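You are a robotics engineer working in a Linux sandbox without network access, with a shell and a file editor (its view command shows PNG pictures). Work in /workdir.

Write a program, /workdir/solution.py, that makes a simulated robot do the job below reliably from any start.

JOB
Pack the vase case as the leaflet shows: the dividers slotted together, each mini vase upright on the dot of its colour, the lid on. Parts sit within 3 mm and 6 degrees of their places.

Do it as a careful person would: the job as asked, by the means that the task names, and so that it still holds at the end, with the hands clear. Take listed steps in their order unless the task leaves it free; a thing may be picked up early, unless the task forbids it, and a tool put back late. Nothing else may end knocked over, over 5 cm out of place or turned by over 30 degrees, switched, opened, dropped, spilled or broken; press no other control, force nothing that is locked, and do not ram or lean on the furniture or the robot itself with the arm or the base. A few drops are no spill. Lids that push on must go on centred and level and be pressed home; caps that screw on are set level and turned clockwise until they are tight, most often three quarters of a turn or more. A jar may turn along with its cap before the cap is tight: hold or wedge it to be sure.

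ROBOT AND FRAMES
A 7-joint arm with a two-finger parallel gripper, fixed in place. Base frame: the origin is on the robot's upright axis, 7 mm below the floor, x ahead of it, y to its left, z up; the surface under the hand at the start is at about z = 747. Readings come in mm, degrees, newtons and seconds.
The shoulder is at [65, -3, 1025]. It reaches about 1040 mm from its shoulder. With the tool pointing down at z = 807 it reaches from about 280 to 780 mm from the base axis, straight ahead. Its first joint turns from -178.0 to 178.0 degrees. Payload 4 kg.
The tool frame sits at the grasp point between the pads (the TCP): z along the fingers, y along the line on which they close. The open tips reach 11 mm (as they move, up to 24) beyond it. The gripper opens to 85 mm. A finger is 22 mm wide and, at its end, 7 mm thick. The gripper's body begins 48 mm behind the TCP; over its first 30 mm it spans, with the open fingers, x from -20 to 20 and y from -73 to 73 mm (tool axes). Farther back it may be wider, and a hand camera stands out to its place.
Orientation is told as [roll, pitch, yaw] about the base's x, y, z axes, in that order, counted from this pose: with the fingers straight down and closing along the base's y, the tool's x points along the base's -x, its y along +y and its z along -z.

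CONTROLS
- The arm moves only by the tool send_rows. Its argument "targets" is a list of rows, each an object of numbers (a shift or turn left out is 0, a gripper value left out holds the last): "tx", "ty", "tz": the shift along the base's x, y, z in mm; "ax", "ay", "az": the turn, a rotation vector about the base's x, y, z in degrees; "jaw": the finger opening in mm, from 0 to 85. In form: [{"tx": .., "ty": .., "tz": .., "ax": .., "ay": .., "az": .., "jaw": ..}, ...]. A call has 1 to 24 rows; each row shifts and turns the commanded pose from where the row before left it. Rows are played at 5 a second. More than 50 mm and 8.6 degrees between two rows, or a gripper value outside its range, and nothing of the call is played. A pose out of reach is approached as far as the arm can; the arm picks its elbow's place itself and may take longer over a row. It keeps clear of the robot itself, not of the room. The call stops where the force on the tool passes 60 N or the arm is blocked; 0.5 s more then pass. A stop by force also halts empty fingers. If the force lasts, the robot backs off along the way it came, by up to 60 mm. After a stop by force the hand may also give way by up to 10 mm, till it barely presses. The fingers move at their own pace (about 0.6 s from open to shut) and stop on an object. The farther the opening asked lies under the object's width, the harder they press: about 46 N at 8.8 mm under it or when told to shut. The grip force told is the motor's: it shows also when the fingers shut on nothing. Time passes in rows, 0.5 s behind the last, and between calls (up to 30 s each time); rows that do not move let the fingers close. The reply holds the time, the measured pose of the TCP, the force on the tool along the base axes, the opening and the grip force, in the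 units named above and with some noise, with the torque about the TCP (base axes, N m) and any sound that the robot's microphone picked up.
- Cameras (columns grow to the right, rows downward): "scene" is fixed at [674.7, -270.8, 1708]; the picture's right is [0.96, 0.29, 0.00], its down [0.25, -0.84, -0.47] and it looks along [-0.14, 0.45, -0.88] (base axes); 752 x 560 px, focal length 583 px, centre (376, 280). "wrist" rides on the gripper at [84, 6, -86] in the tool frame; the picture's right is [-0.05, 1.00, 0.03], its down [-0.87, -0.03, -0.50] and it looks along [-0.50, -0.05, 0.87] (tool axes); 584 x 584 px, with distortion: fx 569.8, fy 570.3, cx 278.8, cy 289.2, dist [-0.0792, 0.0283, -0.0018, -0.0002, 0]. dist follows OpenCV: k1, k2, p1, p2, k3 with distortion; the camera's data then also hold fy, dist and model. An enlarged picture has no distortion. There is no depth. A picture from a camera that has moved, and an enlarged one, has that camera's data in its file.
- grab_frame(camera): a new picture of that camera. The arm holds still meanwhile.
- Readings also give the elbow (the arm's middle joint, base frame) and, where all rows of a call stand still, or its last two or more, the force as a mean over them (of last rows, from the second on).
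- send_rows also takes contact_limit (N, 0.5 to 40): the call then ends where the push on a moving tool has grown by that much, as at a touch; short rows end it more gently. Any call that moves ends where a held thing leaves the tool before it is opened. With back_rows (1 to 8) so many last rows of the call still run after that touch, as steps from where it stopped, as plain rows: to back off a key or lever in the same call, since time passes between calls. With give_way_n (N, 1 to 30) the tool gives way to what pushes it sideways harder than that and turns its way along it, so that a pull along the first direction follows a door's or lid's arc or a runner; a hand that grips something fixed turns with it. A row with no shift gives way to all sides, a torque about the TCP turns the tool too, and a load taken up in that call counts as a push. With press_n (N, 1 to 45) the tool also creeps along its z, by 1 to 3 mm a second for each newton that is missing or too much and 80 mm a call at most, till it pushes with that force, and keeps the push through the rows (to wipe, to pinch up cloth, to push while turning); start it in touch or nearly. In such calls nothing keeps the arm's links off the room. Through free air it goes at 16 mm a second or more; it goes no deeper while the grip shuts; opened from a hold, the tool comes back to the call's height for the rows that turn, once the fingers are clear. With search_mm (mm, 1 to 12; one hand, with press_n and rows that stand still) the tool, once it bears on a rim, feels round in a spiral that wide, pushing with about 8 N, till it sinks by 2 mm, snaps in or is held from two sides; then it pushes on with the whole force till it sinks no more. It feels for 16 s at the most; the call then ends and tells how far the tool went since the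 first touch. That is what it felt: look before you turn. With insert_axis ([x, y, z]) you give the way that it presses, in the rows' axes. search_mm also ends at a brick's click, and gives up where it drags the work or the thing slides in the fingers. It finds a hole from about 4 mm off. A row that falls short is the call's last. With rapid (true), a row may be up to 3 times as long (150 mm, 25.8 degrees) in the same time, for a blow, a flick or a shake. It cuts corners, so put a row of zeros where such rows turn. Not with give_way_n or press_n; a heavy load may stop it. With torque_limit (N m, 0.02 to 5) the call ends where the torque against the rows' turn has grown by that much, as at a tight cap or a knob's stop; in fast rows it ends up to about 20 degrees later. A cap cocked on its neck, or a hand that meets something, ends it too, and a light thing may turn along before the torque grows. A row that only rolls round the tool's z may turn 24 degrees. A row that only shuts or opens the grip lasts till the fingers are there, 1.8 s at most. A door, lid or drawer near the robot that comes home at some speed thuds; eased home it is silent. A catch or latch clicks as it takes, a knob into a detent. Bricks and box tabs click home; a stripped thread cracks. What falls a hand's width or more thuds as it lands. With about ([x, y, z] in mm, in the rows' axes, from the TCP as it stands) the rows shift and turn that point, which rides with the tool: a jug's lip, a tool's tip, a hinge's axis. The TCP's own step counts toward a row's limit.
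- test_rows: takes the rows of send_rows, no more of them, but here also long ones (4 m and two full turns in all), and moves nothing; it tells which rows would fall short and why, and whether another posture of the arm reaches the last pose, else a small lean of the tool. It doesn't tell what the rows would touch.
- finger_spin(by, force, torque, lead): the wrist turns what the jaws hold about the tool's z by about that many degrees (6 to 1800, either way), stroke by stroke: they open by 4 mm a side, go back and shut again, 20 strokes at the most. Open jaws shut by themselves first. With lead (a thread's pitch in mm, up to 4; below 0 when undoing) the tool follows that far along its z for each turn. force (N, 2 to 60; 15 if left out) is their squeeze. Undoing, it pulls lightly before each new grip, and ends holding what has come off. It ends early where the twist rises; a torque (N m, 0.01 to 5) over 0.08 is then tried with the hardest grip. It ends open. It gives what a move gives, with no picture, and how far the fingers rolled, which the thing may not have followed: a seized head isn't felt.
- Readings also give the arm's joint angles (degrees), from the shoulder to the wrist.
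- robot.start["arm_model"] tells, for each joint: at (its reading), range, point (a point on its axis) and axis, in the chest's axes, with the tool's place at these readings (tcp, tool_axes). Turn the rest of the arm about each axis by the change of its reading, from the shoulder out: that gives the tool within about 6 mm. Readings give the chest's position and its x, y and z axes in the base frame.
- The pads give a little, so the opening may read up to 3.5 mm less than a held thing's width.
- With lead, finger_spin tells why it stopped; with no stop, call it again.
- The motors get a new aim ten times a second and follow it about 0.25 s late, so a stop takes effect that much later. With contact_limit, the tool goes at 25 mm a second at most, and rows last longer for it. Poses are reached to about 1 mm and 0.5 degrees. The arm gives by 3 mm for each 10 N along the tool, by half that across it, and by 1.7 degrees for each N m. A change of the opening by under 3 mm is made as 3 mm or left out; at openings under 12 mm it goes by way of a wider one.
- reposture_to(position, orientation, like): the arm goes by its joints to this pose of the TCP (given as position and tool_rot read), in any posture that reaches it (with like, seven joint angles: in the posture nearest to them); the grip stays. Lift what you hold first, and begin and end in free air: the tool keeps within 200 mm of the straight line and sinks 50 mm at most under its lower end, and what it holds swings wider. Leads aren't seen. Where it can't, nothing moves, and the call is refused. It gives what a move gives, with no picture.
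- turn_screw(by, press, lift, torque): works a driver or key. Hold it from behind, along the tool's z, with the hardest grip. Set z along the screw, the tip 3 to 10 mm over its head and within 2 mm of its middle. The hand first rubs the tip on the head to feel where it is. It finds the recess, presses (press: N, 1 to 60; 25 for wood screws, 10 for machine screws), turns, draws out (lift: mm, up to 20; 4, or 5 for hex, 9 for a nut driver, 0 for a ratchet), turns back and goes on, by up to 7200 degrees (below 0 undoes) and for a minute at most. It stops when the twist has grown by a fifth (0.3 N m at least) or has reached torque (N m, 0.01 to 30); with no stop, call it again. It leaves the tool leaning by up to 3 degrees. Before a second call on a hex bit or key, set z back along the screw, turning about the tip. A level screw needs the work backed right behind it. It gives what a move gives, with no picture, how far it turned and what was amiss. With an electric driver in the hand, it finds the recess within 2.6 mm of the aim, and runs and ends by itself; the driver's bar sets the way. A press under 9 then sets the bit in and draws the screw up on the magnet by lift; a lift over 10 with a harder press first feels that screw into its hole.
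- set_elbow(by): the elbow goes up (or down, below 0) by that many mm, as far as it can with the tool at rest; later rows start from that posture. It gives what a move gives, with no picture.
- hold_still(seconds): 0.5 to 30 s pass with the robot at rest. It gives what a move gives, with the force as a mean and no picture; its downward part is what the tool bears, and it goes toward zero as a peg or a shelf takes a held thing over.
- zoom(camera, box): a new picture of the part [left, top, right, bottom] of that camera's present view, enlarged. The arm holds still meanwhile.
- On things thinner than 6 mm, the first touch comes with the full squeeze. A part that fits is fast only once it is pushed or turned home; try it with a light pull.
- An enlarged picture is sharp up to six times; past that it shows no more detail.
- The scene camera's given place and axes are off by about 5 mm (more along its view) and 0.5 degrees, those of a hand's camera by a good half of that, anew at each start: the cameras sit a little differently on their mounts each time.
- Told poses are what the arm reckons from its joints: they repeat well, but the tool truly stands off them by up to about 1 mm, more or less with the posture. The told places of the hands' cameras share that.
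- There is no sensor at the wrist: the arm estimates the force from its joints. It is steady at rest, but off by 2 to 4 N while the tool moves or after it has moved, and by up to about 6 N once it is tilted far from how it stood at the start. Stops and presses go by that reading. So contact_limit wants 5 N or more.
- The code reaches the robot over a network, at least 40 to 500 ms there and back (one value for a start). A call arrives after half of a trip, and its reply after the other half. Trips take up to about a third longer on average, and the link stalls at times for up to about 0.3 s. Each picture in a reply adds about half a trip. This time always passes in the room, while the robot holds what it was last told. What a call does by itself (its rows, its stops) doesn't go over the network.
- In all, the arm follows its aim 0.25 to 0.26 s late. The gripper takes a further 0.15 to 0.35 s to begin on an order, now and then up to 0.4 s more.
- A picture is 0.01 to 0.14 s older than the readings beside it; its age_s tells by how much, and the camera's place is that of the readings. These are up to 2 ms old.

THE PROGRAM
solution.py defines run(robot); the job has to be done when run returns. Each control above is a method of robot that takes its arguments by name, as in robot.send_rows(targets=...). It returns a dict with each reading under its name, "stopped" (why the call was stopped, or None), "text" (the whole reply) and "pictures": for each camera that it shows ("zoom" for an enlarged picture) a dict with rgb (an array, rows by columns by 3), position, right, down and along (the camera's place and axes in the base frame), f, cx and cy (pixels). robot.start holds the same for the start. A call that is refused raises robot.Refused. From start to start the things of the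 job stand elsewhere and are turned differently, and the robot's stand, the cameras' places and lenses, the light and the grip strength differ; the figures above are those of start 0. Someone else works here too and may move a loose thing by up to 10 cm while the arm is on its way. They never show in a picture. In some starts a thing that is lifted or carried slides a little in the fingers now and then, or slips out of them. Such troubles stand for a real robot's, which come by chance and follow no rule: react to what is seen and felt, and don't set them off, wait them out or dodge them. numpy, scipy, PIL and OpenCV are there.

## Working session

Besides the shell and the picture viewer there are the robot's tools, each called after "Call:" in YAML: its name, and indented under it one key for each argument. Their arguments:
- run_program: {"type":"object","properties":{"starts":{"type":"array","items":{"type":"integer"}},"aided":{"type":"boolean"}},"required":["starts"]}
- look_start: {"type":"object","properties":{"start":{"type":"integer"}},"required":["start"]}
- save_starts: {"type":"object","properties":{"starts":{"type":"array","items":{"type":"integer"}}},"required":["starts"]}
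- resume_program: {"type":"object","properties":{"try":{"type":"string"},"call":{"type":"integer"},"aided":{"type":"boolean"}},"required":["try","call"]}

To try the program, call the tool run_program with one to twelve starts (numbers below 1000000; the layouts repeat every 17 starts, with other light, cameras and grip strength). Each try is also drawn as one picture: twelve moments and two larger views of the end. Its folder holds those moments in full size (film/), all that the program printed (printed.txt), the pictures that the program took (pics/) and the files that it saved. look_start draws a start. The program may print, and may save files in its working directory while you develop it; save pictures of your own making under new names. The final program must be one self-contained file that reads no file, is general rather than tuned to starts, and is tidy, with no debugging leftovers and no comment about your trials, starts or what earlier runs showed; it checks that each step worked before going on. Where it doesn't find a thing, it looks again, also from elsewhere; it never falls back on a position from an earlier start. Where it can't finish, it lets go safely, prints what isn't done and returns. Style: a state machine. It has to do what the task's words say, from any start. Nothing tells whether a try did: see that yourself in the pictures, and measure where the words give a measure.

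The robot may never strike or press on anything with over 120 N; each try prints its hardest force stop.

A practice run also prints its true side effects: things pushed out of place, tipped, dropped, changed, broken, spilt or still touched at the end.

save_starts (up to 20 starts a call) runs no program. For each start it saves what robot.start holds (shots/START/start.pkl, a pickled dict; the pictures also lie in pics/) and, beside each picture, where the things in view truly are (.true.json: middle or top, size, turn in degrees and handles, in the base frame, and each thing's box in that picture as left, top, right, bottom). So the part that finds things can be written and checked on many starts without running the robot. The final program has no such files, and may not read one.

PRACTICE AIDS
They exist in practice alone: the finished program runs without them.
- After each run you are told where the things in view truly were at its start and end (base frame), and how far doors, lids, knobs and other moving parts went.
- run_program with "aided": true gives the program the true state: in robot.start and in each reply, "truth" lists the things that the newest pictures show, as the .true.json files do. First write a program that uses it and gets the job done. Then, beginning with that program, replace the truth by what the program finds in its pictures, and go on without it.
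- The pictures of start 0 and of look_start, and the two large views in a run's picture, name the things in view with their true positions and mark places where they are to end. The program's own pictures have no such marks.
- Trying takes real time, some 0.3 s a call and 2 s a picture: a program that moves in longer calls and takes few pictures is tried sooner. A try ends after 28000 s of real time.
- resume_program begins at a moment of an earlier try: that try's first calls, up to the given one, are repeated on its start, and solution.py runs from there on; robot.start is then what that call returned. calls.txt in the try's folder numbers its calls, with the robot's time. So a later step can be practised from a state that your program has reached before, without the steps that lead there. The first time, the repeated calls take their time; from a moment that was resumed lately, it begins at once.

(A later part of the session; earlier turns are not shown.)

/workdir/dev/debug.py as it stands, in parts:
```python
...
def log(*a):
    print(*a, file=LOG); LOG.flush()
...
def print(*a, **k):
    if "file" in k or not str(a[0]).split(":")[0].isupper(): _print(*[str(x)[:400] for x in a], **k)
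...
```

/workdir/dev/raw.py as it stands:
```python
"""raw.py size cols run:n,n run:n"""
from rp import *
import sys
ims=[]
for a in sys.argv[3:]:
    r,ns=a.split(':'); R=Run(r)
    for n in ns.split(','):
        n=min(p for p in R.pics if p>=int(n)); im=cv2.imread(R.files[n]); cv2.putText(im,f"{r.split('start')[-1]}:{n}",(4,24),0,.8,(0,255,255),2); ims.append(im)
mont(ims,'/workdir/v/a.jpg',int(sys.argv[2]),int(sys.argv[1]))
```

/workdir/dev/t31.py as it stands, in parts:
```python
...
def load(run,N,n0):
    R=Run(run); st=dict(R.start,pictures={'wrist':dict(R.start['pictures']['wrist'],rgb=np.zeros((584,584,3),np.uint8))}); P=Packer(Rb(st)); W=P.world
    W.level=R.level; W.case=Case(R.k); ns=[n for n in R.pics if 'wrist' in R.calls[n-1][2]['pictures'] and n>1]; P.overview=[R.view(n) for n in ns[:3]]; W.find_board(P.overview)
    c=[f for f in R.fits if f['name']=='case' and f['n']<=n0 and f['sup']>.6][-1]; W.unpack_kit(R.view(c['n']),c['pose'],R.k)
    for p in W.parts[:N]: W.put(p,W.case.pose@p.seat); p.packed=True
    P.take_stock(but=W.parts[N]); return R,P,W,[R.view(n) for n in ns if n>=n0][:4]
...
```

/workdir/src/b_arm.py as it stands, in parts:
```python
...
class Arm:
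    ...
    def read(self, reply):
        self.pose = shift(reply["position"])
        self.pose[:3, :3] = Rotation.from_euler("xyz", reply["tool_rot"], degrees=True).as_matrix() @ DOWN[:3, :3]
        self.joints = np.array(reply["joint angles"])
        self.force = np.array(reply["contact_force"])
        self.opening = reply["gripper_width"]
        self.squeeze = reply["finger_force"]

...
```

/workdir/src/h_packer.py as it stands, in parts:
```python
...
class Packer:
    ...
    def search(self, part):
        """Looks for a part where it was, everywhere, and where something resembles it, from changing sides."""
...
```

```bash
cd /workdir; cat dev/seg.sh; dev/seg.sh 050_start308 545 660 170 | grep -v "^      \(review\|follow\|fit\)" | head -120
```

```text
#!/bin/bash
# seg.sh run from to
sed -n "/^   #$2 /,/^   #$3 /p" /workdir/runs/$1/log.txt | grep -v "fit settled" | sed 's/  */ /g; s/send_rows //; s/lim=None //; s/ t=[0-9.]*//; s/, / /g; s/stopped in row/STOP/; s/the force on the tool changed.*/force/' | cut -c1-${4:-150}
 #545 n=1 p=[539.9 -70.2 803.4] r=[-11.0 -0.5 131.9] F=[-2.2 -0.4 1.4] w=40.7 1.7N 
 #546 n=1 p=[539.9 -70.2 803.4] r=[-11.0 -0.5 131.9] F=[-1.9 -0.2 1.0] w=45.3 0.2N 
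 #547 n=1 p=[540.1 -70.3 803.4] r=[-10.9 -0.5 131.9] F=[-1.7 0.0 0.9] w=40.5 0.7N STOP 1: the held thing left the tool; the commanded pose is now the measured one crack
 #548 n=1 p=[540.1 -70.3 803.4] r=[-10.9 -0.5 131.9] F=[-1.8 -0.1 0.9] w=45.3 0.0N 
 #549 n=1 p=[540.1 -70.3 803.4] r=[-10.9 -0.5 131.9] F=[-1.7 0.0 0.9] w=40.0 0.0N 
 #550 n=1 p=[540.1 -70.3 803.4] r=[-10.9 -0.5 131.9] F=[-1.7 -0.1 0.9] w=45.3 0.0N 
 #551 n=1 p=[540.1 -70.3 803.4] r=[-10.9 -0.5 131.9] F=[-1.7 -0.2 1.0] w=39.1 0.8N 
 #552 n=1 p=[540.1 -70.3 803.4] r=[-10.9 -0.5 131.9] F=[-1.7 -0.2 0.9] w=43.9 0.1N 
 #553 n=1 p=[540.1 -70.3 803.4] r=[-10.9 -0.5 131.9] F=[-1.8 -0.1 1.0] w=39.1 0.1N 
 #554 n=1 p=[540.1 -70.3 803.4] r=[-10.9 -0.5 131.9] F=[-1.8 -0.1 0.8] w=44.4 0.1N 
 #555 n=1 p=[540.1 -70.3 803.4] r=[-10.9 -0.5 131.9] F=[-1.7 -0.1 1.0] w=39.1 0.1N 
 #556 n=1 p=[540.1 -70.3 803.4] r=[-10.9 -0.5 131.9] F=[-1.8 -0.2 0.9] w=43.9 0.1N 
 #557 n=1 p=[540.1 -70.3 803.4] r=[-10.9 -0.5 131.9] F=[-1.8 -0.1 0.9] w=39.1 0.0N 
 #558 n=1 p=[540.1 -70.3 803.4] r=[-10.9 -0.5 131.9] F=[-1.8 -0.2 1.0] w=43.2 0.0N 
 #559 n=1 p=[540.1 -70.3 803.4] r=[-10.9 -0.5 131.9] F=[-1.7 -0.1 0.9] w=38.4 0.3N 
 #560 n=1 p=[540.1 -70.3 803.4] r=[-10.9 -0.5 131.9] F=[-1.8 -0.1 0.9] w=43.2 0.0N 
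 #561 n=1 p=[540.1 -70.3 803.5] r=[-11.0 -0.5 131.9] F=[-2.2 0.4 1.5] w=38.4 0.1N 
 #562 n=1 p=[540.1 -70.3 803.5] r=[-11.0 -0.5 131.9] F=[-2.2 0.3 1.2] w=43.2 0.1N 
 #563 n=1 p=[540.1 -70.3 803.5] r=[-10.9 -0.5 131.9] F=[-2.2 0.4 1.4] w=38.4 0.1N 
 #564 n=1 p=[540.1 -70.3 803.5] r=[-11.0 -0.5 131.9] F=[-2.3 0.4 1.4] w=38.4 0.1N 
 #565 n=1 p=[540.1 -70.3 803.5] r=[-11.0 -0.5 131.9] F=[-2.3 0.3 1.4] w=38.4 0.1N 
 #566 n=1 p=[540.1 -70.3 803.5] r=[-11.0 -0.5 131.9] F=[-2.2 0.4 1.3] w=38.4 0.2N 
 TROUBLE #566 grasp: the fingers missed the green vase
 plan [ 0. 0. 53.45] pitch 0 w 41.5 bank 0.0 True [453.04 348.94 759.76]
RECOVER green vase cpu 136
 #567 n=1 p=[540.1 -70.3 803.5] r=[-11.0 -0.5 131.9] F=[-2.3 0.4 1.4] w=38.4 0.4N 
 #568 n=1 p=[540.1 -70.3 803.5] r=[-11.0 -0.5 131.9] F=[-2.2 0.3 1.3] w=47.1 0.7N 
 #569 n=4 p=[536.0 -74.5 833.3] r=[-11.0 -0.5 131.9] F=[-0.5 0.4 -0.1] w=47.1 0.1N 
CHOOSE green vase cpu 136
FIND green vase cpu 136
 #570 n=11 p=[538.8 -99.3 938.4] r=[-3.1 -2.8 82.0] F=[-0.4 -0.4 0.3] w=47.1 0.0N 
 #571 n=1 p=[538.8 -99.2 938.3] r=[-3.1 -2.8 82.1] F=[-0.4 -0.4 0.2] w=85.1 0.0N 
 #572 pic 77
 #573 n=16 p=[604.5 -75.4 929.2] r=[-3.3 -13.2 172.0] F=[-2.1 -0.1 1.1] w=85.1 0.0N 
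 #574 pic 78
 #575 n=16 p=[549.6 -33.9 938.6] r=[-3.3 -3.1 -98.2] F=[-0.6 0.5 0.6] w=85.1 0.0N 
 #576 pic 79
 #577 n=16 p=[506.4 -62.5 937.5] r=[-3.4 22.2 172.1] F=[-0.1 0.4 1.1] w=85.1 0.1N 
 #578 pic 80
 fit discover_in_space green sup 0.57 shown 1.00 n 577 d [-3.58 -3.76 -4.36] [-5.87 5.15 -3.23]
 study green vase True 0.60
 #579 reposture_to n=0 p=[505.3 -62.0 936.3] r=[-3.4 22.1 172.2] F=[-1.1 0.3 1.0] w=85.1 0.1N 
 = green vase [543.08 -67. 745.09] ERR [ 1.08 1. -0.83] yaw -2.9 lean 0.0/0
GRASP green vase cpu 140
 #580 n=11 p=[543.3 -66.9 848.1] r=[-0.1 -0.2 -141.9] F=[-1.4 -0.6 0.9] w=58.4 0.1N 
 #581 pic 81
 #582 n=1 p=[543.7 -67.2 843.0] r=[-0.1 -0.2 -141.9] F=[-1.1 0.3 0.9] w=58.4 0.0N 
 #583 n=15 lim=6.0 p=[543.4 -66.7 798.3] r=[-0.1 -0.2 -141.9] F=[-1.0 -1.0 1.2] w=58.4 0.0N 
 #584 n=1 p=[543.5 -66.6 798.4] r=[-0.1 -0.2 -141.9] F=[-1.0 -1.0 1.2] w=49.2 0.0N 
 #585 n=1 p=[543.5 -66.6 798.4] r=[-0.1 -0.2 -141.9] F=[-1.1 -1.0 1.3] w=44.4 0.4N 
 #586 n=1 p=[543.5 -66.6 798.4] r=[-0.1 -0.2 -141.9] F=[-1.2 -0.9 1.2] w=48.3 0.3N 
 #587 n=1 p=[543.5 -66.6 798.4] r=[-0.1 -0.2 -141.9] F=[-1.1 -1.0 1.1] w=43.2 0.2N 
 #588 n=1 p=[543.5 -66.6 798.4] r=[-0.1 -0.2 -141.9] F=[-1.1 -1.0 1.2] w=48.3 0.1N 
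 #589 n=1 p=[543.5 -66.6 798.4] r=[-0.1 -0.2 -141.9] F=[-1.1 -1.0 1.2] w=43.2 0.1N 
 #590 n=1 p=[543.5 -66.6 798.4] r=[-0.1 -0.2 -141.9] F=[-1.2 -1.0 1.3] w=48.3 0.3N 
 #591 n=1 p=[543.5 -66.6 798.4] r=[-0.1 -0.2 -141.9] F=[-1.2 -1.0 1.2] w=43.2 0.0N 
 #592 n=1 p=[543.5 -66.6 798.4] r=[-0.1 -0.2 -141.9] F=[-1.2 -1.1 1.3] w=47.1 0.1N 
 #593 n=1 p=[543.5 -66.6 798.4] r=[-0.1 -0.2 -141.9] F=[-1.1 -1.1 1.3] w=42.3 0.3N 
 #594 n=1 p=[543.5 -66.6 798.4] r=[-0.1 -0.2 -141.9] F=[-1.1 -1.1 1.2] w=47.1 0.1N 
 #595 n=1 p=[543.5 -66.6 798.4] r=[-0.1 -0.2 -141.9] F=[-1.2 -1.1 1.3] w=42.3 0.1N 
 #596 n=1 p=[543.5 -66.6 798.4] r=[-0.1 -0.2 -141.9] F=[-1.2 -1.0 1.3] w=47.1 0.1N 
 #597 n=1 p=[543.5 -66.6 798.4] r=[-0.1 -0.2 -141.9] F=[-1.1 -1.0 1.2] w=42.3 0.8N 
 #598 n=1 p=[543.5 -66.6 798.4] r=[-0.1 -0.2 -141.9] F=[-1.1 -1.1 1.1] w=47.1 0.1N 
 #599 n=1 p=[543.5 -66.6 798.4] r=[-0.1 -0.2 -141.9] F=[-1.2 -1.2 1.2] w=42.3 0.4N 
 #600 n=1 p=[543.5 -66.6 798.4] r=[-0.1 -0.2 -141.9] F=[-1.2 -1.0 1.2] w=46.0 0.7N 
 #601 n=1 p=[543.5 -66.6 798.4] r=[-0.1 -0.2 -141.9] F=[-1.3 -1.0 1.3] w=41.6 1.2N 
 #602 n=1 p=[543.5 -66.6 798.4] r=[-0.1 -0.2 -141.9] F=[-1.3 -1.0 1.3] w=46.5 0.5N 
 #603 n=1 p=[543.5 -66.6 798.5] r=[-0.1 -0.2 -141.9] F=[-1.2 -1.1 1.4] w=41.6 0.4N 
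 #604 n=1 p=[543.5 -66.6 798.5] r=[-0.1 -0.2 -141.9] F=[-1.1 -1.0 1.2] w=46.5 0.1N 
 #605 n=1 p=[543.5 -66.6 798.6] r=[-0.1 -0.2 -141.9] F=[-1.1 -1.1 1.5] w=41.2 1.7N 
 #606 n=1 p=[543.5 -66.6 798.6] r=[-0.1 -0.2 -141.9] F=[-1.2 -1.0 1.2] w=45.5 0.1N 
 #607 n=1 p=[543.5 -66.6 798.7] r=[-0.1 -0.2 -141.9] F=[-1.2 -1.1 1.5] w=41.2 1.1N 
 #608 n=1 p=[543.5 -66.6 798.7] r=[-0.1 -0.2 -141.9] F=[-1.3 -1.0 1.3] w=44.9 0.2N 
 #609 n=1 p=[543.9 -66.9 798.9] r=[-0.1 -0.2 -141.9] F=[-1.3 -1.1 1.8] w=40.7 2.4N 
 #610 n=1 p=[543.9 -66.9 798.8] r=[-0.1 -0.2 -141.9] F=[-1.3 -1.2 1.8] w=40.7 2.7N 
 #611 n=1 p=[543.9 -66.9 798.8] r=[-0.1 -0.2 -141.9] F=[-1.3 -1.1 1.9] w=40.7 2.9N 
 #612 n=1 p=[543.9 -66.9 798.8] r=[-0.1 -0.2 -141.9] F=[-1.2 -1.1 2.0] w=40.7 3.3N 
 #613 n=1 p=[543.9 -66.9 798.8] r=[-0.1 -0.2 -141.9] F=[-1.1 -1.1 1.9] w=40.7 3.2N 
 #614 n=1 p=[543.9 -66.9 798.8] r=[-0.1 -0.2 -141.9] F=[-1.2 -1.1 2.0] w=40.7 2.9N 
 #615 n=1 p=[543.8 -66.9 798.8] r=[-0.1 -0.2 -141.9] F=[-1.1 -1.1 1.9] w=40.7 2.9N 
 #616 n=17 p=[619.1 -0.3 822.1] r=[-0.1 -0.2 -141.9] F=[-1.8 -0.1 0.4] w=40.7 2.5N 
 plan [ 0. 0. 53.45] pitch 0 w 41.5 bank 0.0 True [453.04 348.94 759.76]
CARRY green vase cpu 142
 #617 n=22 p=[453.9 348.4 875.2] r=[0.2 0.1 -177.3] F=[-1.0 -0.1 1.9] w=40.7 2.2N 
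 #618 n=1 p=[453.9 348.3 875.2] r=[0.2 0.1 -177.3] F=[-1.0 -0.2 1.8] w=40.7 2.9N 
 #619 n=1 p=[453.9 348.3 875.2] r=[0.2 0.1 -177.3] F=[-1.1 -0.2 1.7] w=40.7 3.0N 
 #620 n=1 p=[453.9 348.3 875.2] r=[0.2 0.1 -177.3] F=[-1.1 -0.2 1.9] w=40.7 2.7N 
 #621 pic 82
 fit refit_held green sup 0.79 shown 0.89 n 150 d [-1.55 -2.04 -0.45] [ 0.12 -0.35 2.73]
 fit refit_held green sup 0.31 shown 0.93 n 154 d [-1.91 -2.55 2.32] [-3.61 3.24 2.05]
 fit refit_held green sup 0.81 shown 0.89 n 150 d [ 1.03 0.51 -0.74] [ 0.06 -0.32 2.66]
 fit refit_held green sup 0.82 shown 0.89 n 151 d [0.78 0.18 3.49] [ 0.29 -0.7 2.14]
 fit refit_held green sup 0.27 shown 0.89 n 149 d [-4.19 -4.82 -0.35] [-4.21 3.69 0.53]
 fit refit_held green sup 0.23 shown 0.96 n 162 d [-1.21 -1.81 -1.35] [ 0.96 -0.84 -2.31]
 fit refit_held green sup 0.73 shown 0.89 n 150 d [ 2.21 2.1 -2.02] [-0.3 0.31 -0.07]
 fit refit_held green sup 0.74 shown 0.90 n 151 d [2.01 1.98 2.51] [-0.06 0.33 -0.25]
 fit refit_held green sup 0.12 shown 0.90 n 151 d [1.66 1.56 0.61] [ 2.05 -2.32 -2.01]
 fit refit_held green sup 0.12 shown 0.95 n 160 d [ 0.26 0.68 -0.69] [ 2.32 -2.67 -5.2 ]
 load green est [-2.69 0.28 0.45] [-0.16 0.34 -2.73] sup 0.82 true [-2.56 0.51 -0. ] 0 /0.7 
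 confirm case sup 0.90 shown 0.53 d [0.4 0.4 0. ] [0. 0. 0.]
 follow case sup 0.90 shown 0.53 d [0.4 0.4 0. ] [0. 0. 0.]
 = green vase [452.14 348.1 821.47] ERR [-0.14 0.22 -0.45] yaw 0.5 lean 0.7/0
 = case [438.22 297.52 753.98] ERR [ 0.22 0.52 -0.13] yaw -0.4 lean 0.0/0
SEAT green vase cpu 143
 #622 n=3 p=[456.6 348.8 871.0] r=[-0.3 -0.4 179.6] F=[-0.9 0.3 1.1] w=40.7 2.8N 
 #623 n=24 lim=6.0 p=[457.0 349.2 835.8] r=[-0.3 -0.3 179.7] F=[-0.6 0.7 1.2] w=40.7 2.9N 
 #624 n=16 lim=6.0 p=[456.9 349.5 812.6] r=[-0.3 -0.3 179.6] F=[-1.2 -0.4 2.6] w=40.7 2.3N 
 #625 n=1 lim=6.0 p=[456.9 349.6 812.5] r=[-0.3 -0.3 179.6] F=[-1.8 -1.0 4.5] w=40.7 3.3N 
 #626 pic 83
 fit refit_held green sup 0.87 shown 0.53 n 90 d [1.61 1.86 0.31] [ 1.84 -1.62 0.27]
 fit refit_held green sup 0.48 shown 0.57 n 97 d [1.23 1.34 0.51] [ 4.05 -3.91 -0.53]
 fit refit_held green sup 0.81 shown 0.59 n 99 d [ 2.3 2.42 -0.99] [ 0.66 -0.05 1.28]
 fit refit_held green sup 0.82 shown 0.59 n 101 d [0. 1.1 2.08] [0.46 0.99 0.4 ]
 fit refit_held green sup 0.89 shown 0.49 n 84 d [0.38 0.79 1.59] [ 2.74 -2.6 0.23]
 fit refit_held green sup 0.15 shown 0.54 n 91 d [0.02 0.04 0.67] [ 0.56 -0.27 1.8 ]
 fit refit_held green sup 0.22 shown 0.78 n 132 d [-0.01 0.21 -0.04] [ 0.12 -0.11 -1.61]
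 fit refit_held green sup 0.70 shown 0.63 n 106 d [0.2 0.23 0.08] [-2.06 2.1 -1.89]
 fit refit_held green sup 0.16 shown 0.51 n 86 d [-0.02 -0.04 0.37] [ 0.2 -0.25 -0.16]
 fit refit_held green sup 0.08 shown 0.54 n 92 d [ 0.51 0.46 -0.05] [ 1.39 -1.09 -1.46]
 load green est [ 0.39 0.08 -1.08] [ 0.03 4.11 -2.96] sup 0.89 true [-2.29 -0.05 0.33] 0 /4.0 
```

```bash
cd /workdir; cat src/b_arm.py
```

```text
# --------------------------------------------------------------------- arm

WIDE_OPEN = 85.0
FINGER_HALF = 11.0  # half its width
ROW_KEYS = ("tx", "ty", "tz", "ax", "ay", "az")
MAX_ROWS = 24
LIGHT_SQUEEZE = 1.9
ELBOW_END = 141.0


class Trouble(Exception):
    """A step did not work as planned."""


def fingertip(opening):
    """How far the fingertips reach beyond the TCP; they swing on 57.5 mm links."""
    return math.sqrt(57.5 ** 2 - (opening / 2 - 5.5) ** 2) - 33.0


def hand_solids(opening):
    """Fingers, palm, wrist and cameras in the tool frame."""
    inner, tip = opening / 2, fingertip(opening)
    knuckle = max(61.0, inner + 31)
    sections = [(FINGER_HALF, [(inner, tip), (inner + 7.5, tip), (inner + 7.5, tip - 38), (inner, tip - 38)]),
                (13, [(inner + 5, tip - 18), (inner + 13, tip - 18), (inner + 31, tip - 46), (inner + 5, tip - 46)]),
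                (20, [(inner + 2, tip - 39), (inner + 31, tip - 46), (knuckle, -58), (knuckle, -95), (8, -80)])]
    fingers = [[(x, side * y, z) for x in (-half, half) for y, z in section]
               for side in (-1, 1) for half, section in sections]
    body = [box((-38, 38), (-43, 43), (-150, -68)), box((-47, 47), (-47, 47), (-330, -150)),
            box((38, 110), (-24, 24), (-135, -72)), box((38, 95), (-50, 50), (-215, -155)),
            box((-72, -38), (-25, 25), (-165, -100))]
    return [Solid(corners) for corners in fingers + body]


class Arm:
    """Moves the tool by poses and keeps track of the pose it was last told."""

    def __init__(self, robot):
        self.robot = robot
        self.read(robot.start)
        self.aim = self.pose.copy()
        self.jaw = WIDE_OPEN
        model = robot.start["arm_model"]
        joints = np.array(model["point"])
        self.shoulder = np.array([*joints[0, :2], joints[1, 2]]) + robot.start["chest position"]
        self.upper_arm = norm(joints[3] - joints[1])
        self.forearm = norm(joints[5] - joints[3])
        self.hand = norm(model["tcp"] - joints[5])

    def read(self, reply):
        self.pose = shift(reply["position"])
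        self.pose[:3, :3] = Rotation.from_euler("xyz", reply["tool_rot"], degrees=True).as_matrix() @ DOWN[:3, :3]
        self.joints = np.array(reply["joint angles"])
        self.force = np.array(reply["contact_force"])
        self.opening = reply["gripper_width"]
        self.squeeze = reply["finger_force"]

    def to_wrist(self, pose):
        return place_of(pose) - self.hand * pose[:3, 2] - self.shoulder

    def posture(self, pose):
        """The joint angles for a pose, with the elbow straight up."""
        wrist = self.to_wrist(pose)
        a, b = self.upper_arm, self.forearm
        bend = math.acos(np.clip((wrist @ wrist - a * a - b * b) / (2 * a * b), -1, 1))
        rise = math.asin(unit(wrist)[2]) + math.atan2(b * math.sin(bend), a + b * math.cos(bend))
        outward = unit(wrist * [1, 1, 0])
        forearm = outward * math.cos(rise - bend) + Z * math.sin(rise - bend)
        hinge = unit(np.cross(forearm, pose[:3, 2]))
        return np.array([heading(wrist), 90 - math.degrees(rise), 0.0, math.degrees(bend),
                         -angle_about(forearm, np.cross(Z, outward), hinge), angle_between(forearm, pose[:3, 2]),
                         -angle_about(pose[:3, 2], hinge, -pose[:3, 1])])

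    def reaches(self, pose):
        _, _, _, elbow, roll, wrist, twist = self.posture(pose)
        return 16 < elbow < ELBOW_END - 2 and abs(roll) < 115 and 14 < wrist < 110 and abs(twist) < 155

    def drawn_in(self, pose):
        """The pose, moved toward the shoulder by as little as it takes to reach it."""
        inward = unit((self.shoulder - place_of(pose)) * [1, 1, 0])
        return next(filter(self.reaches, (shift(inward * way) @ pose for way in range(0, 80, 4))), pose)

    def raise_elbow(self):
        """Takes up the elbow-up posture that all planning assumes; the tool must be in free air.

        A shoulder that faces backward can come round only while the upper arm is about upright.
        """
        goal = self.aim
        if abs(wrap(self.joints[0] - self.posture(goal)[0])) > 90:
            elbow = shift(self.shoulder) @ turn(Z * (self.joints[0] - self.joints[2])) @ shift(self.upper_arm * unit(Z + X / 5))
            goal = elbow @ shift(X * self.forearm - Z * self.hand) @ turn(Z * 180) @ DOWN
        orientation = Rotation.from_matrix((goal @ DOWN)[:3, :3]).as_euler("xyz", degrees=True)
        try:
            self.read(self.robot.reposture_to(position=place_of(goal).tolist(), orientation=orientation.tolist(),
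                                              like=np.clip(self.posture(goal), -165, 165).tolist()))
            self.aim = goal
        except self.robot.Refused:
            self.read(self.robot.set_elbow(by=200))

    def twist_and_lean(self, pose):
        """An attitude as the turn of the last joint, roughly, and the lean from straight down."""
        lean = swing(-Z, pose[:3, 2])
        yaw = heading((turn(-lean) @ pose)[:3, 0])
        twist = self.posture(pose)[6]
        return np.array([twist + wrap(yaw - heading(place_of(pose) - self.shoulder) - twist), *lean])

    def line(self, start, end, stride):
        """Poses along a straight line, turning the way round that the last joint allows."""
        first, last = self.twist_and_lean(start), self.twist_and_lean(end)
        if abs(first[0]) > 150 and abs(first[0] - self.joints[6]) > 250:
            first[0] -= math.copysign(360, first[0])
        if abs(wrap(last[0] - first[0])) < 20:
            last[0] = first[0] + wrap(last[0] - first[0])

        def between(share):
            place = place_of(start) + share * (place_of(end) - place_of(start))
            twist, *lean = first + share * (last - first)
            return shift(place) @ turn(lean) @ turn(Z * (twist + heading(place - self.shoulder) + 180)) @ DOWN

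        count = max(1, math.ceil(gap(start, end)[0] / stride))
        while True:
            poses = [between((i + 1) / count) for i in range(count)]
            sharpest = max(gap(a, b)[1] for a, b in zip([start] + poses, poses))
            if sharpest < 8.3:
                return poses
            count = math.ceil(count * sharpest / 8.0)

    def play(self, poses, **options):
        """Sends one row for each pose. Returns why the arm stopped early, or None."""
        for first in range(0, len(poses), MAX_ROWS):
            way = [self.aim] + poses[first:first + MAX_ROWS]
            steps = [np.r_[place_of(b) - place_of(a), turn_of(b @ inverse(a))] for a, b in zip(way, way[1:])]
            rows = [dict(zip(ROW_KEYS, step.tolist()), jaw=float(self.jaw)) for step in steps]
            reply = self.robot.send_rows(targets=rows, **options)
            self.read(reply)
            self.aim = way[-1]
            if reply["stopped"] or "out of reach" in reply["text"]:
                self.aim = self.stopping_point(way)
                return reply["stopped"] or "out of reach"
        return None

    def stopping_point(self, way):
        """After a stop, the commanded pose lies on the way, as far along as the tool got."""
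        options = []
        for a, b in zip(way, way[1:]):
            step = place_of(b) - place_of(a)
            share = np.clip((place_of(self.pose) - place_of(a)) @ step / max(step @ step, 1e-9), 0, 1)
            options.append(shift(share * step) @ a @ turn(share * turn_of(inverse(a) @ b)))
        nearest = min(options, key=lambda pose: sum(gap(pose, self.pose)))
        return nearest if max(gap(nearest, self.pose)) < 1.5 else self.pose.copy()

    def move(self, *goals, stride=45.0):
        """Goes through free air, by way of all the goals."""
        poses = [self.aim]
        for goal in goals:
            poses += self.line(poses[-1], goal, stride)
        reason = self.play(poses[1:])
        if reason:
            raise Trouble(f"the arm did not arrive: {reason}")
        error = inverse(self.aim) @ self.pose
        trust = 1.0 if max(gap(self.aim, self.pose)) > 2 else 0.2
        self.aim = self.aim @ displacement(trust * np.r_[place_of(error), turn_of(error)])

    def back_off(self, direction):
        """Goes a little that way or, where the robot's own body bars it, up and away from the body."""
        try:
            self.move(self.drawn_in(shift(30 * direction) @ self.aim), stride=8)
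        except Trouble:
            outward = unit(self.to_wrist(self.aim) * [1, 1, 0])
            self.feel(self.drawn_in(shift(30 * (Z + outward)) @ self.aim))

    def feel(self, goal, limit=6.0, stride=5.0):
        """Goes slowly toward the goal. Returns whether something stopped it."""
        return self.play(self.line(self.aim, goal, stride), contact_limit=limit) is not None

    def set_jaw(self, opening):
        self.jaw = float(np.clip(opening, 0, WIDE_OPEN))
        self.play([self.aim])

    def close_lightly(self, width):
        """Shuts a little farther each time, till the pads just press. Short strokes are not exact, so each is long."""
        for opening in np.arange(width + 2.2, width - 4, -0.3):
            self.set_jaw(opening + 5)
            self.set_jaw(opening)
            if self.squeeze > LIGHT_SQUEEZE and self.steady_squeeze() > LIGHT_SQUEEZE:
                return

    def steady_squeeze(self):
        readings = []
        for _ in range(3):
            self.set_jaw(self.jaw)
            readings.append(self.squeeze)
        return np.mean(readings)

    def holds(self, width):
        """Whether a thing of about this width is between the pads."""
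        return 0.7 < self.opening < 1.06 * width + 1.5 and self.steady_squeeze() > LIGHT_SQUEEZE / 5
```

```bash
cd /workdir; dev/seg.sh 050_start308 518 548 130 | grep -v "^ \(review\|follow\|fit\)"; python - <<'P'
import pickle
st,calls=pickle.load(open('runs/050_start308/calls.pkl','rb'))
for i in range(541,549):
    n,k,r=calls[i-1]; print(i,k['targets'][0]['jaw'], r['t'], r['gripper_width'], r['finger_force'], r['torque'])
print(calls[546][2]['text'])
P
grep -l crack runs/*/log.txt
```

```text
 #518 n=10 p=[533.4 -76.6 850.6] r=[-10.5 -0.3 131.3] F=[-0.4 0.3 0.6] w=58.4 0.0N 
 #519 pic 76
 confirm green sup 0.98 shown 1.00 d [0.2 0.2 1. ] [0.4 0. 0.5]
 #520 n=1 p=[533.9 -76.1 846.5] r=[-11.0 -0.5 131.9] F=[-0.9 0.4 1.6] w=58.4 0.0N 
 #521 n=15 lim=6.0 p=[540.4 -70.3 804.0] r=[-11.0 -0.5 131.9] F=[-1.8 -1.2 1.3] w=58.4 0.1N 
 #522 n=1 p=[540.3 -70.4 804.0] r=[-11.0 -0.5 131.9] F=[-1.7 -1.2 1.4] w=49.2 0.1N 
 #523 n=1 p=[540.3 -70.4 804.0] r=[-11.0 -0.5 131.9] F=[-1.9 -1.1 1.3] w=43.7 0.1N 
 #524 n=1 p=[540.3 -70.4 804.0] r=[-11.0 -0.5 131.9] F=[-1.7 -1.1 1.3] w=48.3 0.0N 
 #525 n=1 p=[540.3 -70.4 804.0] r=[-11.0 -0.5 131.9] F=[-1.7 -1.1 1.3] w=43.2 0.0N 
 #526 n=1 p=[540.3 -70.4 804.0] r=[-11.0 -0.5 131.9] F=[-1.8 -1.3 1.4] w=48.3 0.0N 
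 #527 n=1 p=[540.3 -70.4 804.0] r=[-11.0 -0.5 131.9] F=[-1.9 -1.2 1.4] w=43.2 0.1N 
 #528 n=1 p=[540.3 -70.4 804.0] r=[-11.0 -0.5 131.9] F=[-1.8 -1.1 1.3] w=48.3 0.1N 
 #529 n=1 p=[540.3 -70.4 804.0] r=[-11.0 -0.5 131.9] F=[-1.6 -1.0 1.3] w=42.3 0.0N 
 #530 n=1 p=[540.3 -70.4 803.9] r=[-11.0 -0.5 131.9] F=[-1.7 -1.0 1.1] w=47.6 0.0N 
 #531 n=1 p=[540.3 -70.4 803.9] r=[-11.0 -0.5 131.9] F=[-1.6 -0.9 1.2] w=42.8 0.1N 
 #532 n=1 p=[540.3 -70.4 803.9] r=[-11.0 -0.5 131.9] F=[-1.6 -1.0 1.2] w=47.6 0.0N 
 #533 n=1 p=[540.3 -70.4 803.9] r=[-11.0 -0.5 131.9] F=[-1.6 -1.0 1.1] w=42.3 0.1N 
 #534 n=1 p=[540.3 -70.4 803.9] r=[-11.0 -0.5 131.9] F=[-1.6 -1.0 1.2] w=46.7 0.1N 
 #535 n=1 p=[540.3 -70.4 803.9] r=[-11.0 -0.5 131.9] F=[-1.7 -1.0 1.2] w=41.6 0.2N 
 #536 n=1 p=[540.3 -70.4 803.9] r=[-11.0 -0.5 131.9] F=[-1.7 -1.0 1.2] w=46.7 0.0N 
 #537 n=1 p=[540.3 -70.5 804.0] r=[-11.0 -0.5 131.9] F=[-2.1 -0.5 2.0] w=42.1 0.3N 
 #538 n=1 p=[540.3 -70.5 804.0] r=[-11.0 -0.5 131.9] F=[-2.1 -0.5 1.8] w=46.7 0.2N 
 #539 n=1 p=[540.2 -70.5 804.0] r=[-11.0 -0.5 131.9] F=[-2.0 -0.6 2.0] w=42.1 0.3N 
 #540 n=1 p=[540.2 -70.5 804.0] r=[-11.0 -0.5 131.9] F=[-2.0 -0.4 1.9] w=45.5 0.1N 
 #541 n=1 p=[540.2 -70.5 804.1] r=[-11.0 -0.5 131.9] F=[-2.1 -0.5 2.0] w=41.2 1.3N 
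 #542 n=1 p=[540.0 -70.1 803.0] r=[-11.0 -0.5 131.9] F=[-1.9 -0.4 1.2] w=46.0 0.1N 
 #543 n=1 p=[540.0 -70.2 803.2] r=[-11.0 -0.5 131.9] F=[-2.1 -0.4 1.5] w=41.6 0.9N 
 #544 n=1 p=[540.0 -70.2 803.2] r=[-11.0 -0.5 131.9] F=[-2.0 -0.3 1.3] w=45.3 0.5N 
 #545 n=1 p=[539.9 -70.2 803.4] r=[-11.0 -0.5 131.9] F=[-2.2 -0.4 1.4] w=40.7 1.7N 
 #546 n=1 p=[539.9 -70.2 803.4] r=[-11.0 -0.5 131.9] F=[-1.9 -0.2 1.0] w=45.3 0.2N 
 #547 n=1 p=[540.1 -70.3 803.4] r=[-10.9 -0.5 131.9] F=[-1.7 0.0 0.9] w=40.5 0.7N STOP 1: the held thing left the tool; the comman
 #548 n=1 p=[540.1 -70.3 803.4] r=[-10.9 -0.5 131.9] F=[-1.8 -0.1 0.9] w=45.3 0.0N 
541 41.03106223216885 973.1 41.2 1.3 [0.27, -0.17, 0.05]
542 45.73106223216885 974.5 46.0 0.1 [0.27, -0.18, -0.03]
543 40.73106223216885 975.9 41.6 0.9 [0.26, -0.2, 0.0]
544 45.431062232168856 977.0 45.3 0.5 [0.27, -0.21, -0.01]
545 40.431062232168856 978.2 40.7 1.7 [0.28, -0.21, -0.01]
546 45.13106223216886 979.6 45.3 0.2 [0.28, -0.2, -0.02]
547 40.13106223216886 981.4 40.5 0.7 [0.22, -0.11, 0.01]
548 44.83106223216886 982.8 45.3 0.0 [0.24, -0.1, -0.01]
t: 981.4
position: [540.1, -70.3, 803.4]
tool_rot: [-10.9, -0.5, 131.9]
contact_force: [-1.7, 0.0, 0.9]
mean force: [-1.79, -0.14, 1.07]
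torque: [0.22, -0.11, 0.01]
gripper_width: 40.5
finger_force: 0.7
joint angles: [-12.0, 38.0, 3.7, 104.3, -21.3, 33.9, -16.1]
elbow: [312.9, -59.0, 1356.1]
joints allow a turn about the tool's z of: [190.0, -270.0]
chest position: [0.0, -0.0, 1024.9]
chest axes: [[1.0, 0.0, 0.0], [0.0, 1.0, 0.0], [0.0, 0.0, 1.0]]
heard: crack
stopped in row 1: the held thing left the tool; the commanded pose is now the measured one
runs/013_start13/log.txt
runs/038_start154/log.txt
runs/050_start308/log.txt
```

```bash
cd /workdir; for r in 013_start13 038_start154; do grep -B7 -A1 crack runs/$r/log.txt | grep -v "^      " | sed 's/  */ /g; s/send_rows //; s/lim=None //; s/ t=[0-9.]*//; s/, / /g' | cut -c1-200; echo; done; cd dev; python raw.py 400 3 050_start308:519,572,574,576,578,581
```

```text
GRASP yellow vase cpu 19
 #98 n=6 p=[532.2 257.1 862.3] r=[0.1 -0.3 -142.1] F=[-0.9 0.1 1.3] w=60.8 0.0N 
 #99 pic 34
 #100 n=1 p=[531.9 256.1 856.3] r=[0.0 -0.3 -142.1] F=[-0.9 0.6 0.8] w=60.8 0.0N 
 #101 n=15 lim=6.0 p=[532.0 256.2 811.7] r=[0.1 -0.3 -142.1] F=[-0.3 1.1 0.0] w=60.8 0.1N 
 #102 n=1 p=[532.1 256.5 812.5] r=[-0.2 0.2 -142.1] F=[-0.7 1.0 3.3] w=34.8 52.2N crack
 TROUBLE #102 grasp: the fingers missed the yellow vase

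 #121 n=9 p=[775.7 -42.3 852.3] r=[-0.2 15.1 136.0] F=[0.8 0.4 -0.1] w=53.3 0.1N 
 #122 pic 38
 #123 n=1 p=[777.4 -43.3 847.3] r=[-0.3 15.1 136.0] F=[0.3 -0.1 1.3] w=53.3 0.1N 
 #124 n=15 lim=6.0 p=[783.7 -50.8 802.9] r=[-0.2 15.1 136.0] F=[0.6 0.0 1.6] w=53.3 0.0N 
 #125 n=1 p=[784.7 -50.8 804.0] r=[0.2 14.8 136.1] F=[0.0 -1.2 1.8] w=39.1 35.6N 
 #126 n=4 p=[784.7 -50.8 811.7] r=[0.1 14.9 136.1] F=[0.1 -0.6 0.5] w=39.1 0.1N stopped in row 2: the held thing left the tool; the commanded pose is now the measured one crack
 TROUBLE #126 grasp: the arm did not arrive: stopped in row 2: the held thing left the tool; the commanded pose
--
 #218 n=1 p=[487.6 138.1 843.5] r=[-15.1 -0.5 158.1] F=[0.9 -0.2 0.4] w=53.3 0.0N 
 #219 n=15 lim=6.0 p=[491.7 149.1 800.2] r=[-15.1 -0.5 158.1] F=[1.1 -1.4 1.3] w=53.3 0.0N 
 #220 n=1 p=[491.9 148.7 800.2] r=[-15.1 -0.4 158.1] F=[1.3 -1.5 1.3] w=40.3 3.5N stopped in row 1: the held thing left the tool; the commanded pose is now the measured one 
 #221 n=4 p=[492.1 148.6 820.3] r=[-15.1 -0.3 158.1] F=[1.4 -0.6 -1.0] w=40.3 9.6N 
 plan [ 3.33 -3.33 55.56] pitch 15 w 43.4 bank 0.0 True [632.11 318.21 754.02]
CARRY red vase cpu 69
 #222 n=24 p=[535.4 204.2 883.8] r=[-2.1 8.9 -150.5] F=[1.6 -0.7 0.6] w=39.6 0.0N stopped in row 11: the held thing left the tool; the commanded pose is now the measured one crack
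 TROUBLE #222 carry: the arm did not arrive: stopped in row 11: the held thing left the tool; the commanded pos
```

View /workdir/v/a.jpg

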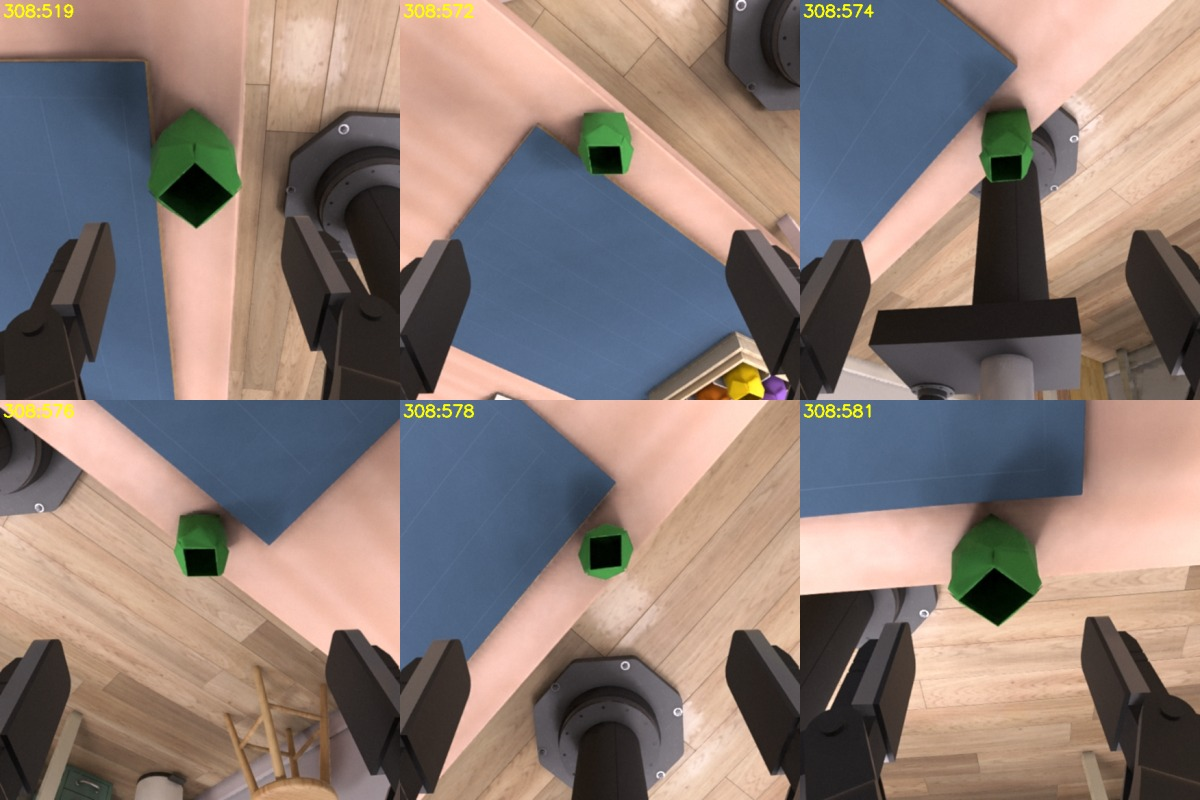

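```bash
cd /workdir; cat > dev/t49.py <<'P'
import glob,pickle,re,sys,numpy as np
rows=[]
for d in sorted(sum([glob.glob(f'runs/{n}_*') for n in sys.argv[1:]],[])):
    try: st,calls=pickle.load(open(d+'/calls.pkl','rb'))
    except Exception: continue
    txt=open(d+'/log.txt').read()
    for m in re.finditer(r'GRASP (\w+) vase.*?\n(.*?)(?=^[A-Z])',txt,re.S|re.M):
        body=m.group(2); p=re.search(r'plan .*pitch (\d+) w ([\d.]+)',body)
        if not p: continue
        ns=[int(x) for x in re.findall(r'^   #(\d+) send_rows n=1 lim=None',body,re.M)]
        seq=[(calls[n-1][1]['targets'][0]['jaw'],calls[n-1][2]['gripper_width'],calls[n-1][2]['finger_force'],calls[n-1][2]['stopped'],n) for n in ns]
        w=float(p.group(2)); seq=[s for s in seq if s[0]<w+2.5]
        if not seq: continue
        last=seq[-1]
        after=[c[2]['finger_force'] for c in calls[last[4]:last[4]+8] if c[0]=='send_rows' and abs(c[1]['targets'][0]['jaw']-last[0])<1e-6]
        rows.append((d[5:],m.group(1),int(p.group(1)),w,round(w-last[0],1),round(w-last[1],1),max(s[2] for s in seq),max(after or [0]),min(after or [0]),sum(bool(s[3]) for s in seq)))
a=np.array([r[2:] for r in rows],float)
print(len(rows)); 
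for i,n in ((2,'asked under'),(3,'read under'),(4,'maxF'),(5,'max after'),(6,'min after')): print(n,np.percentile(a[:,i],[0,5,25,50,75,95,100]).round(1))
for r in rows:
    if r[6]>5 or r[7]>6 or r[9] or r[4]>1.9: print(r)
P
python dev/t49.py 039 040 041 042 043 044 050
```

```text
136
asked under [0.2 0.8 1.1 1.1 1.4 2.  3.8]
read under [-0.2 -0.2  0.2  0.3  0.7  1.6  3.1]
maxF [ 1.7  2.4  2.6  3.   3.4  5.8 21.2]
max after [0.4 2.2 2.6 2.9 3.2 5.5 6.6]
min after [0.  1.3 1.8 2.1 2.4 4.8 6. ]
('039_start154', 'yellow', 0, 43.3, 1.1, 1.3, 5.1, 5.0, 3.9, 0)
('039_start154', 'purple', 35, 40.8, 1.7, 1.7, 6.0, 6.0, 4.9, 0)
('039_start161', 'yellow', 0, 41.7, 1.4, 1.6, 6.6, 6.2, 5.7, 0)
('039_start161', 'orange', 0, 41.7, 1.4, 1.6, 6.0, 6.4, 5.4, 0)
('039_start161', 'red', 15, 41.7, 1.4, 1.6, 5.7, 6.3, 5.1, 0)
('039_start161', 'purple', 0, 41.7, 1.4, 1.6, 5.5, 5.6, 4.8, 0)
('039_start161', 'blue', 15, 41.7, 1.4, 1.2, 5.6, 5.5, 4.9, 0)
('039_start164', 'red', 15, 41.5, 1.4, 1.2, 5.6, 5.2, 4.3, 0)
('039_start164', 'purple', 0, 41.5, 2.0, 0.2, 21.2, 3.0, 2.3, 2)
('039_start164', 'blue', 0, 41.5, 1.4, 1.2, 5.3, 5.2, 4.4, 0)
('039_start167', 'purple', 0, 43.4, 1.7, 1.8, 6.8, 6.6, 6.0, 0)
('039_start169', 'orange', 0, 43.9, 1.4, 1.1, 5.9, 5.4, 4.9, 0)
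('044_start173', 'red', 0, 42.5, 2.0, 0.2, 2.9, 2.4, 1.6, 0)
('044_start173', 'blue', 0, 42.5, 2.0, 0.2, 2.6, 2.2, 1.5, 0)
('044_start173', 'green', 0, 42.5, 2.0, 0.2, 2.7, 2.8, 1.8, 0)
('044_start258', 'orange', 0, 42.6, 2.0, 0.3, 2.8, 2.9, 1.7, 1)
('044_start258', 'purple', 0, 42.6, 2.0, 0.6, 4.1, 4.1, 2.9, 0)
('044_start258', 'blue', 0, 42.6, 2.0, 0.3, 7.9, 3.4, 2.3, 1)
('044_start258', 'green', 15, 42.6, 2.6, 0.6, 5.4, 3.5, 2.8, 3)
('050_start180', 'red', 0, 42.0, 1.4, 1.2, 5.5, 5.3, 4.4, 0)
('050_start180', 'purple', 15, 42.0, 1.4, 1.7, 5.5, 5.5, 4.8, 0)
('050_start180', 'blue', 0, 42.0, 1.4, 1.2, 5.5, 5.1, 4.3, 0)
('050_start180', 'green', 0, 42.0, 1.4, 1.2, 5.1, 5.1, 4.0, 0)
('050_start300', 'green', 0, 41.4, 1.1, 1.5, 5.5, 5.2, 4.2, 0)
('050_start308', 'green', 0, 41.5, 3.8, 3.1, 1.7, 0.4, 0.4, 1)
```

```bash
cd /workdir; sed -n '/^class Grasp/,$p' src/e_parts.py | sed -n '/^class Vase/,/^class /p'; sed -n '/^def vase/,/^def /p' src/c_shapes.py
```

```text
class Vase(Part):
    freedom = ANY_WAY
    restarts = [0 * X, 4 * X, -4 * X, 4 * Y, -4 * Y]
    give = 0.07
    hover = VASE_HEIGHT + 8
    tolerance = 1.6

    def __init__(self, colour, scale, seat):
        super().__init__(f"{colour} vase", vase_shape(scale, colour), seat)
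        self.colour = colour

    def sightings(self, view, world):
        seen = []
        for spot in spots(view, self.colour, world.level + 27, 24, 5):
            if not world.on_table(spot):
                continue
            foot = spot * [1, 1, 0] + Z * world.grounds(self, spot)[0]
            seen += recognise([view], self.shape, [self.standing(foot, yaw) for yaw in (0, 30, 60)], ANY_WAY, 12)
            if max(sighting.support for sighting in seen) < 0.85:
                attitudes = [turn(Z * yaw) @ turn(Y * lean) @ turn(Z * roll) for yaw in range(0, 360, 30)
                             for lean in (20, 90) for roll in (-21, 21)]
                attitudes += [turn(Z * yaw) @ turn(Y * 180) for yaw in (0, 30, 60)]
                guesses = [self.shape.resting(attitude, foot) for attitude in attitudes]
                seen += recognise([view], self.shape, guesses, ANY_WAY, 10, tries=10)
        return sorted(seen, key=lambda sighting: -sighting.merit)

    def sightings_in_space(self, views, world, near):
        attitudes = [turn(Z * yaw) @ turn(Y * lean) @ turn(Z * roll) for lean in range(0, 181, 30)
                     for yaw in range(0, 360, 30 if lean % 180 else 360) for roll in (0, 30, 60)]
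        return self.tumbled(views, world, self.shape.middle, lumps(views, self.colour, near, 24), attitudes)

    def stopovers(self, world):
        attitudes = [turn(Z * yaw) @ turn(Y * 92) @ turn(Z * roll) for yaw in range(0, 360, 30) for roll in (-21, 21)]
        lying = [self.shape.resting(attitude, place) for place in world.free_places(self) for attitude in attitudes]
        return super().stopovers(world) + [(None, lying)]

    def grasps(self):
        """Across two corners, which leaves room in a full case; lightly, for the vase is paper."""
        scale = self.shape.scale
        grasps = []
        for roll in np.arange(0, 360, 22.5):
            if roll % 90 == 0:
                continue
            by_corners = roll % 90 == 45
            width = (43 if by_corners else 40.5) * scale
            for pitch in (0, 15, 25, 35, 45, 60, 70, 90, 105, 120, 135):
                height = np.interp(pitch, (0, 15, 45, 60), (DIVIDER_HEIGHT * scale + 12, 38, 33, 28))
                for side, (room, depth) in itertools.product({-pitch, pitch}, ((17, 9), (10, 9), (10, 4))):
                    cost = pitch + 30 * (not by_corners) + (17 - room) * 3 + (9 - depth) * 16
                    tool = pinch(Z * height, roll, side, depth, width)
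                    grasps.append(Grasp(tool, width, width + room, GENTLY, cost))
        return grasps


class Lid(Part):
def vase_shape(scale, colour):
    def fourfold(*points):
        return np.vstack([apply(turn(Z * 90 * k), points) for k in range(4)])

    body = Solid(fourfold((16.8, 16.8, 0), (21.9, 0, 12), (14.4, 14.4, 45)))
    collar = Solid(fourfold((22.3, 0, 35.2), (16.3, 14, 45), (16.3, -14, 45), (11.4, 11.4, VASE_HEIGHT)))
    facets = Edges(colour, [*body.creases(), *collar.creases()], 2.0, against_itself=False)
    return Shape(scale, [body, collar], [facets, Edges("dark", mouth_edges(), 2.0)], folds=4)


def lid_shape(scale):
```

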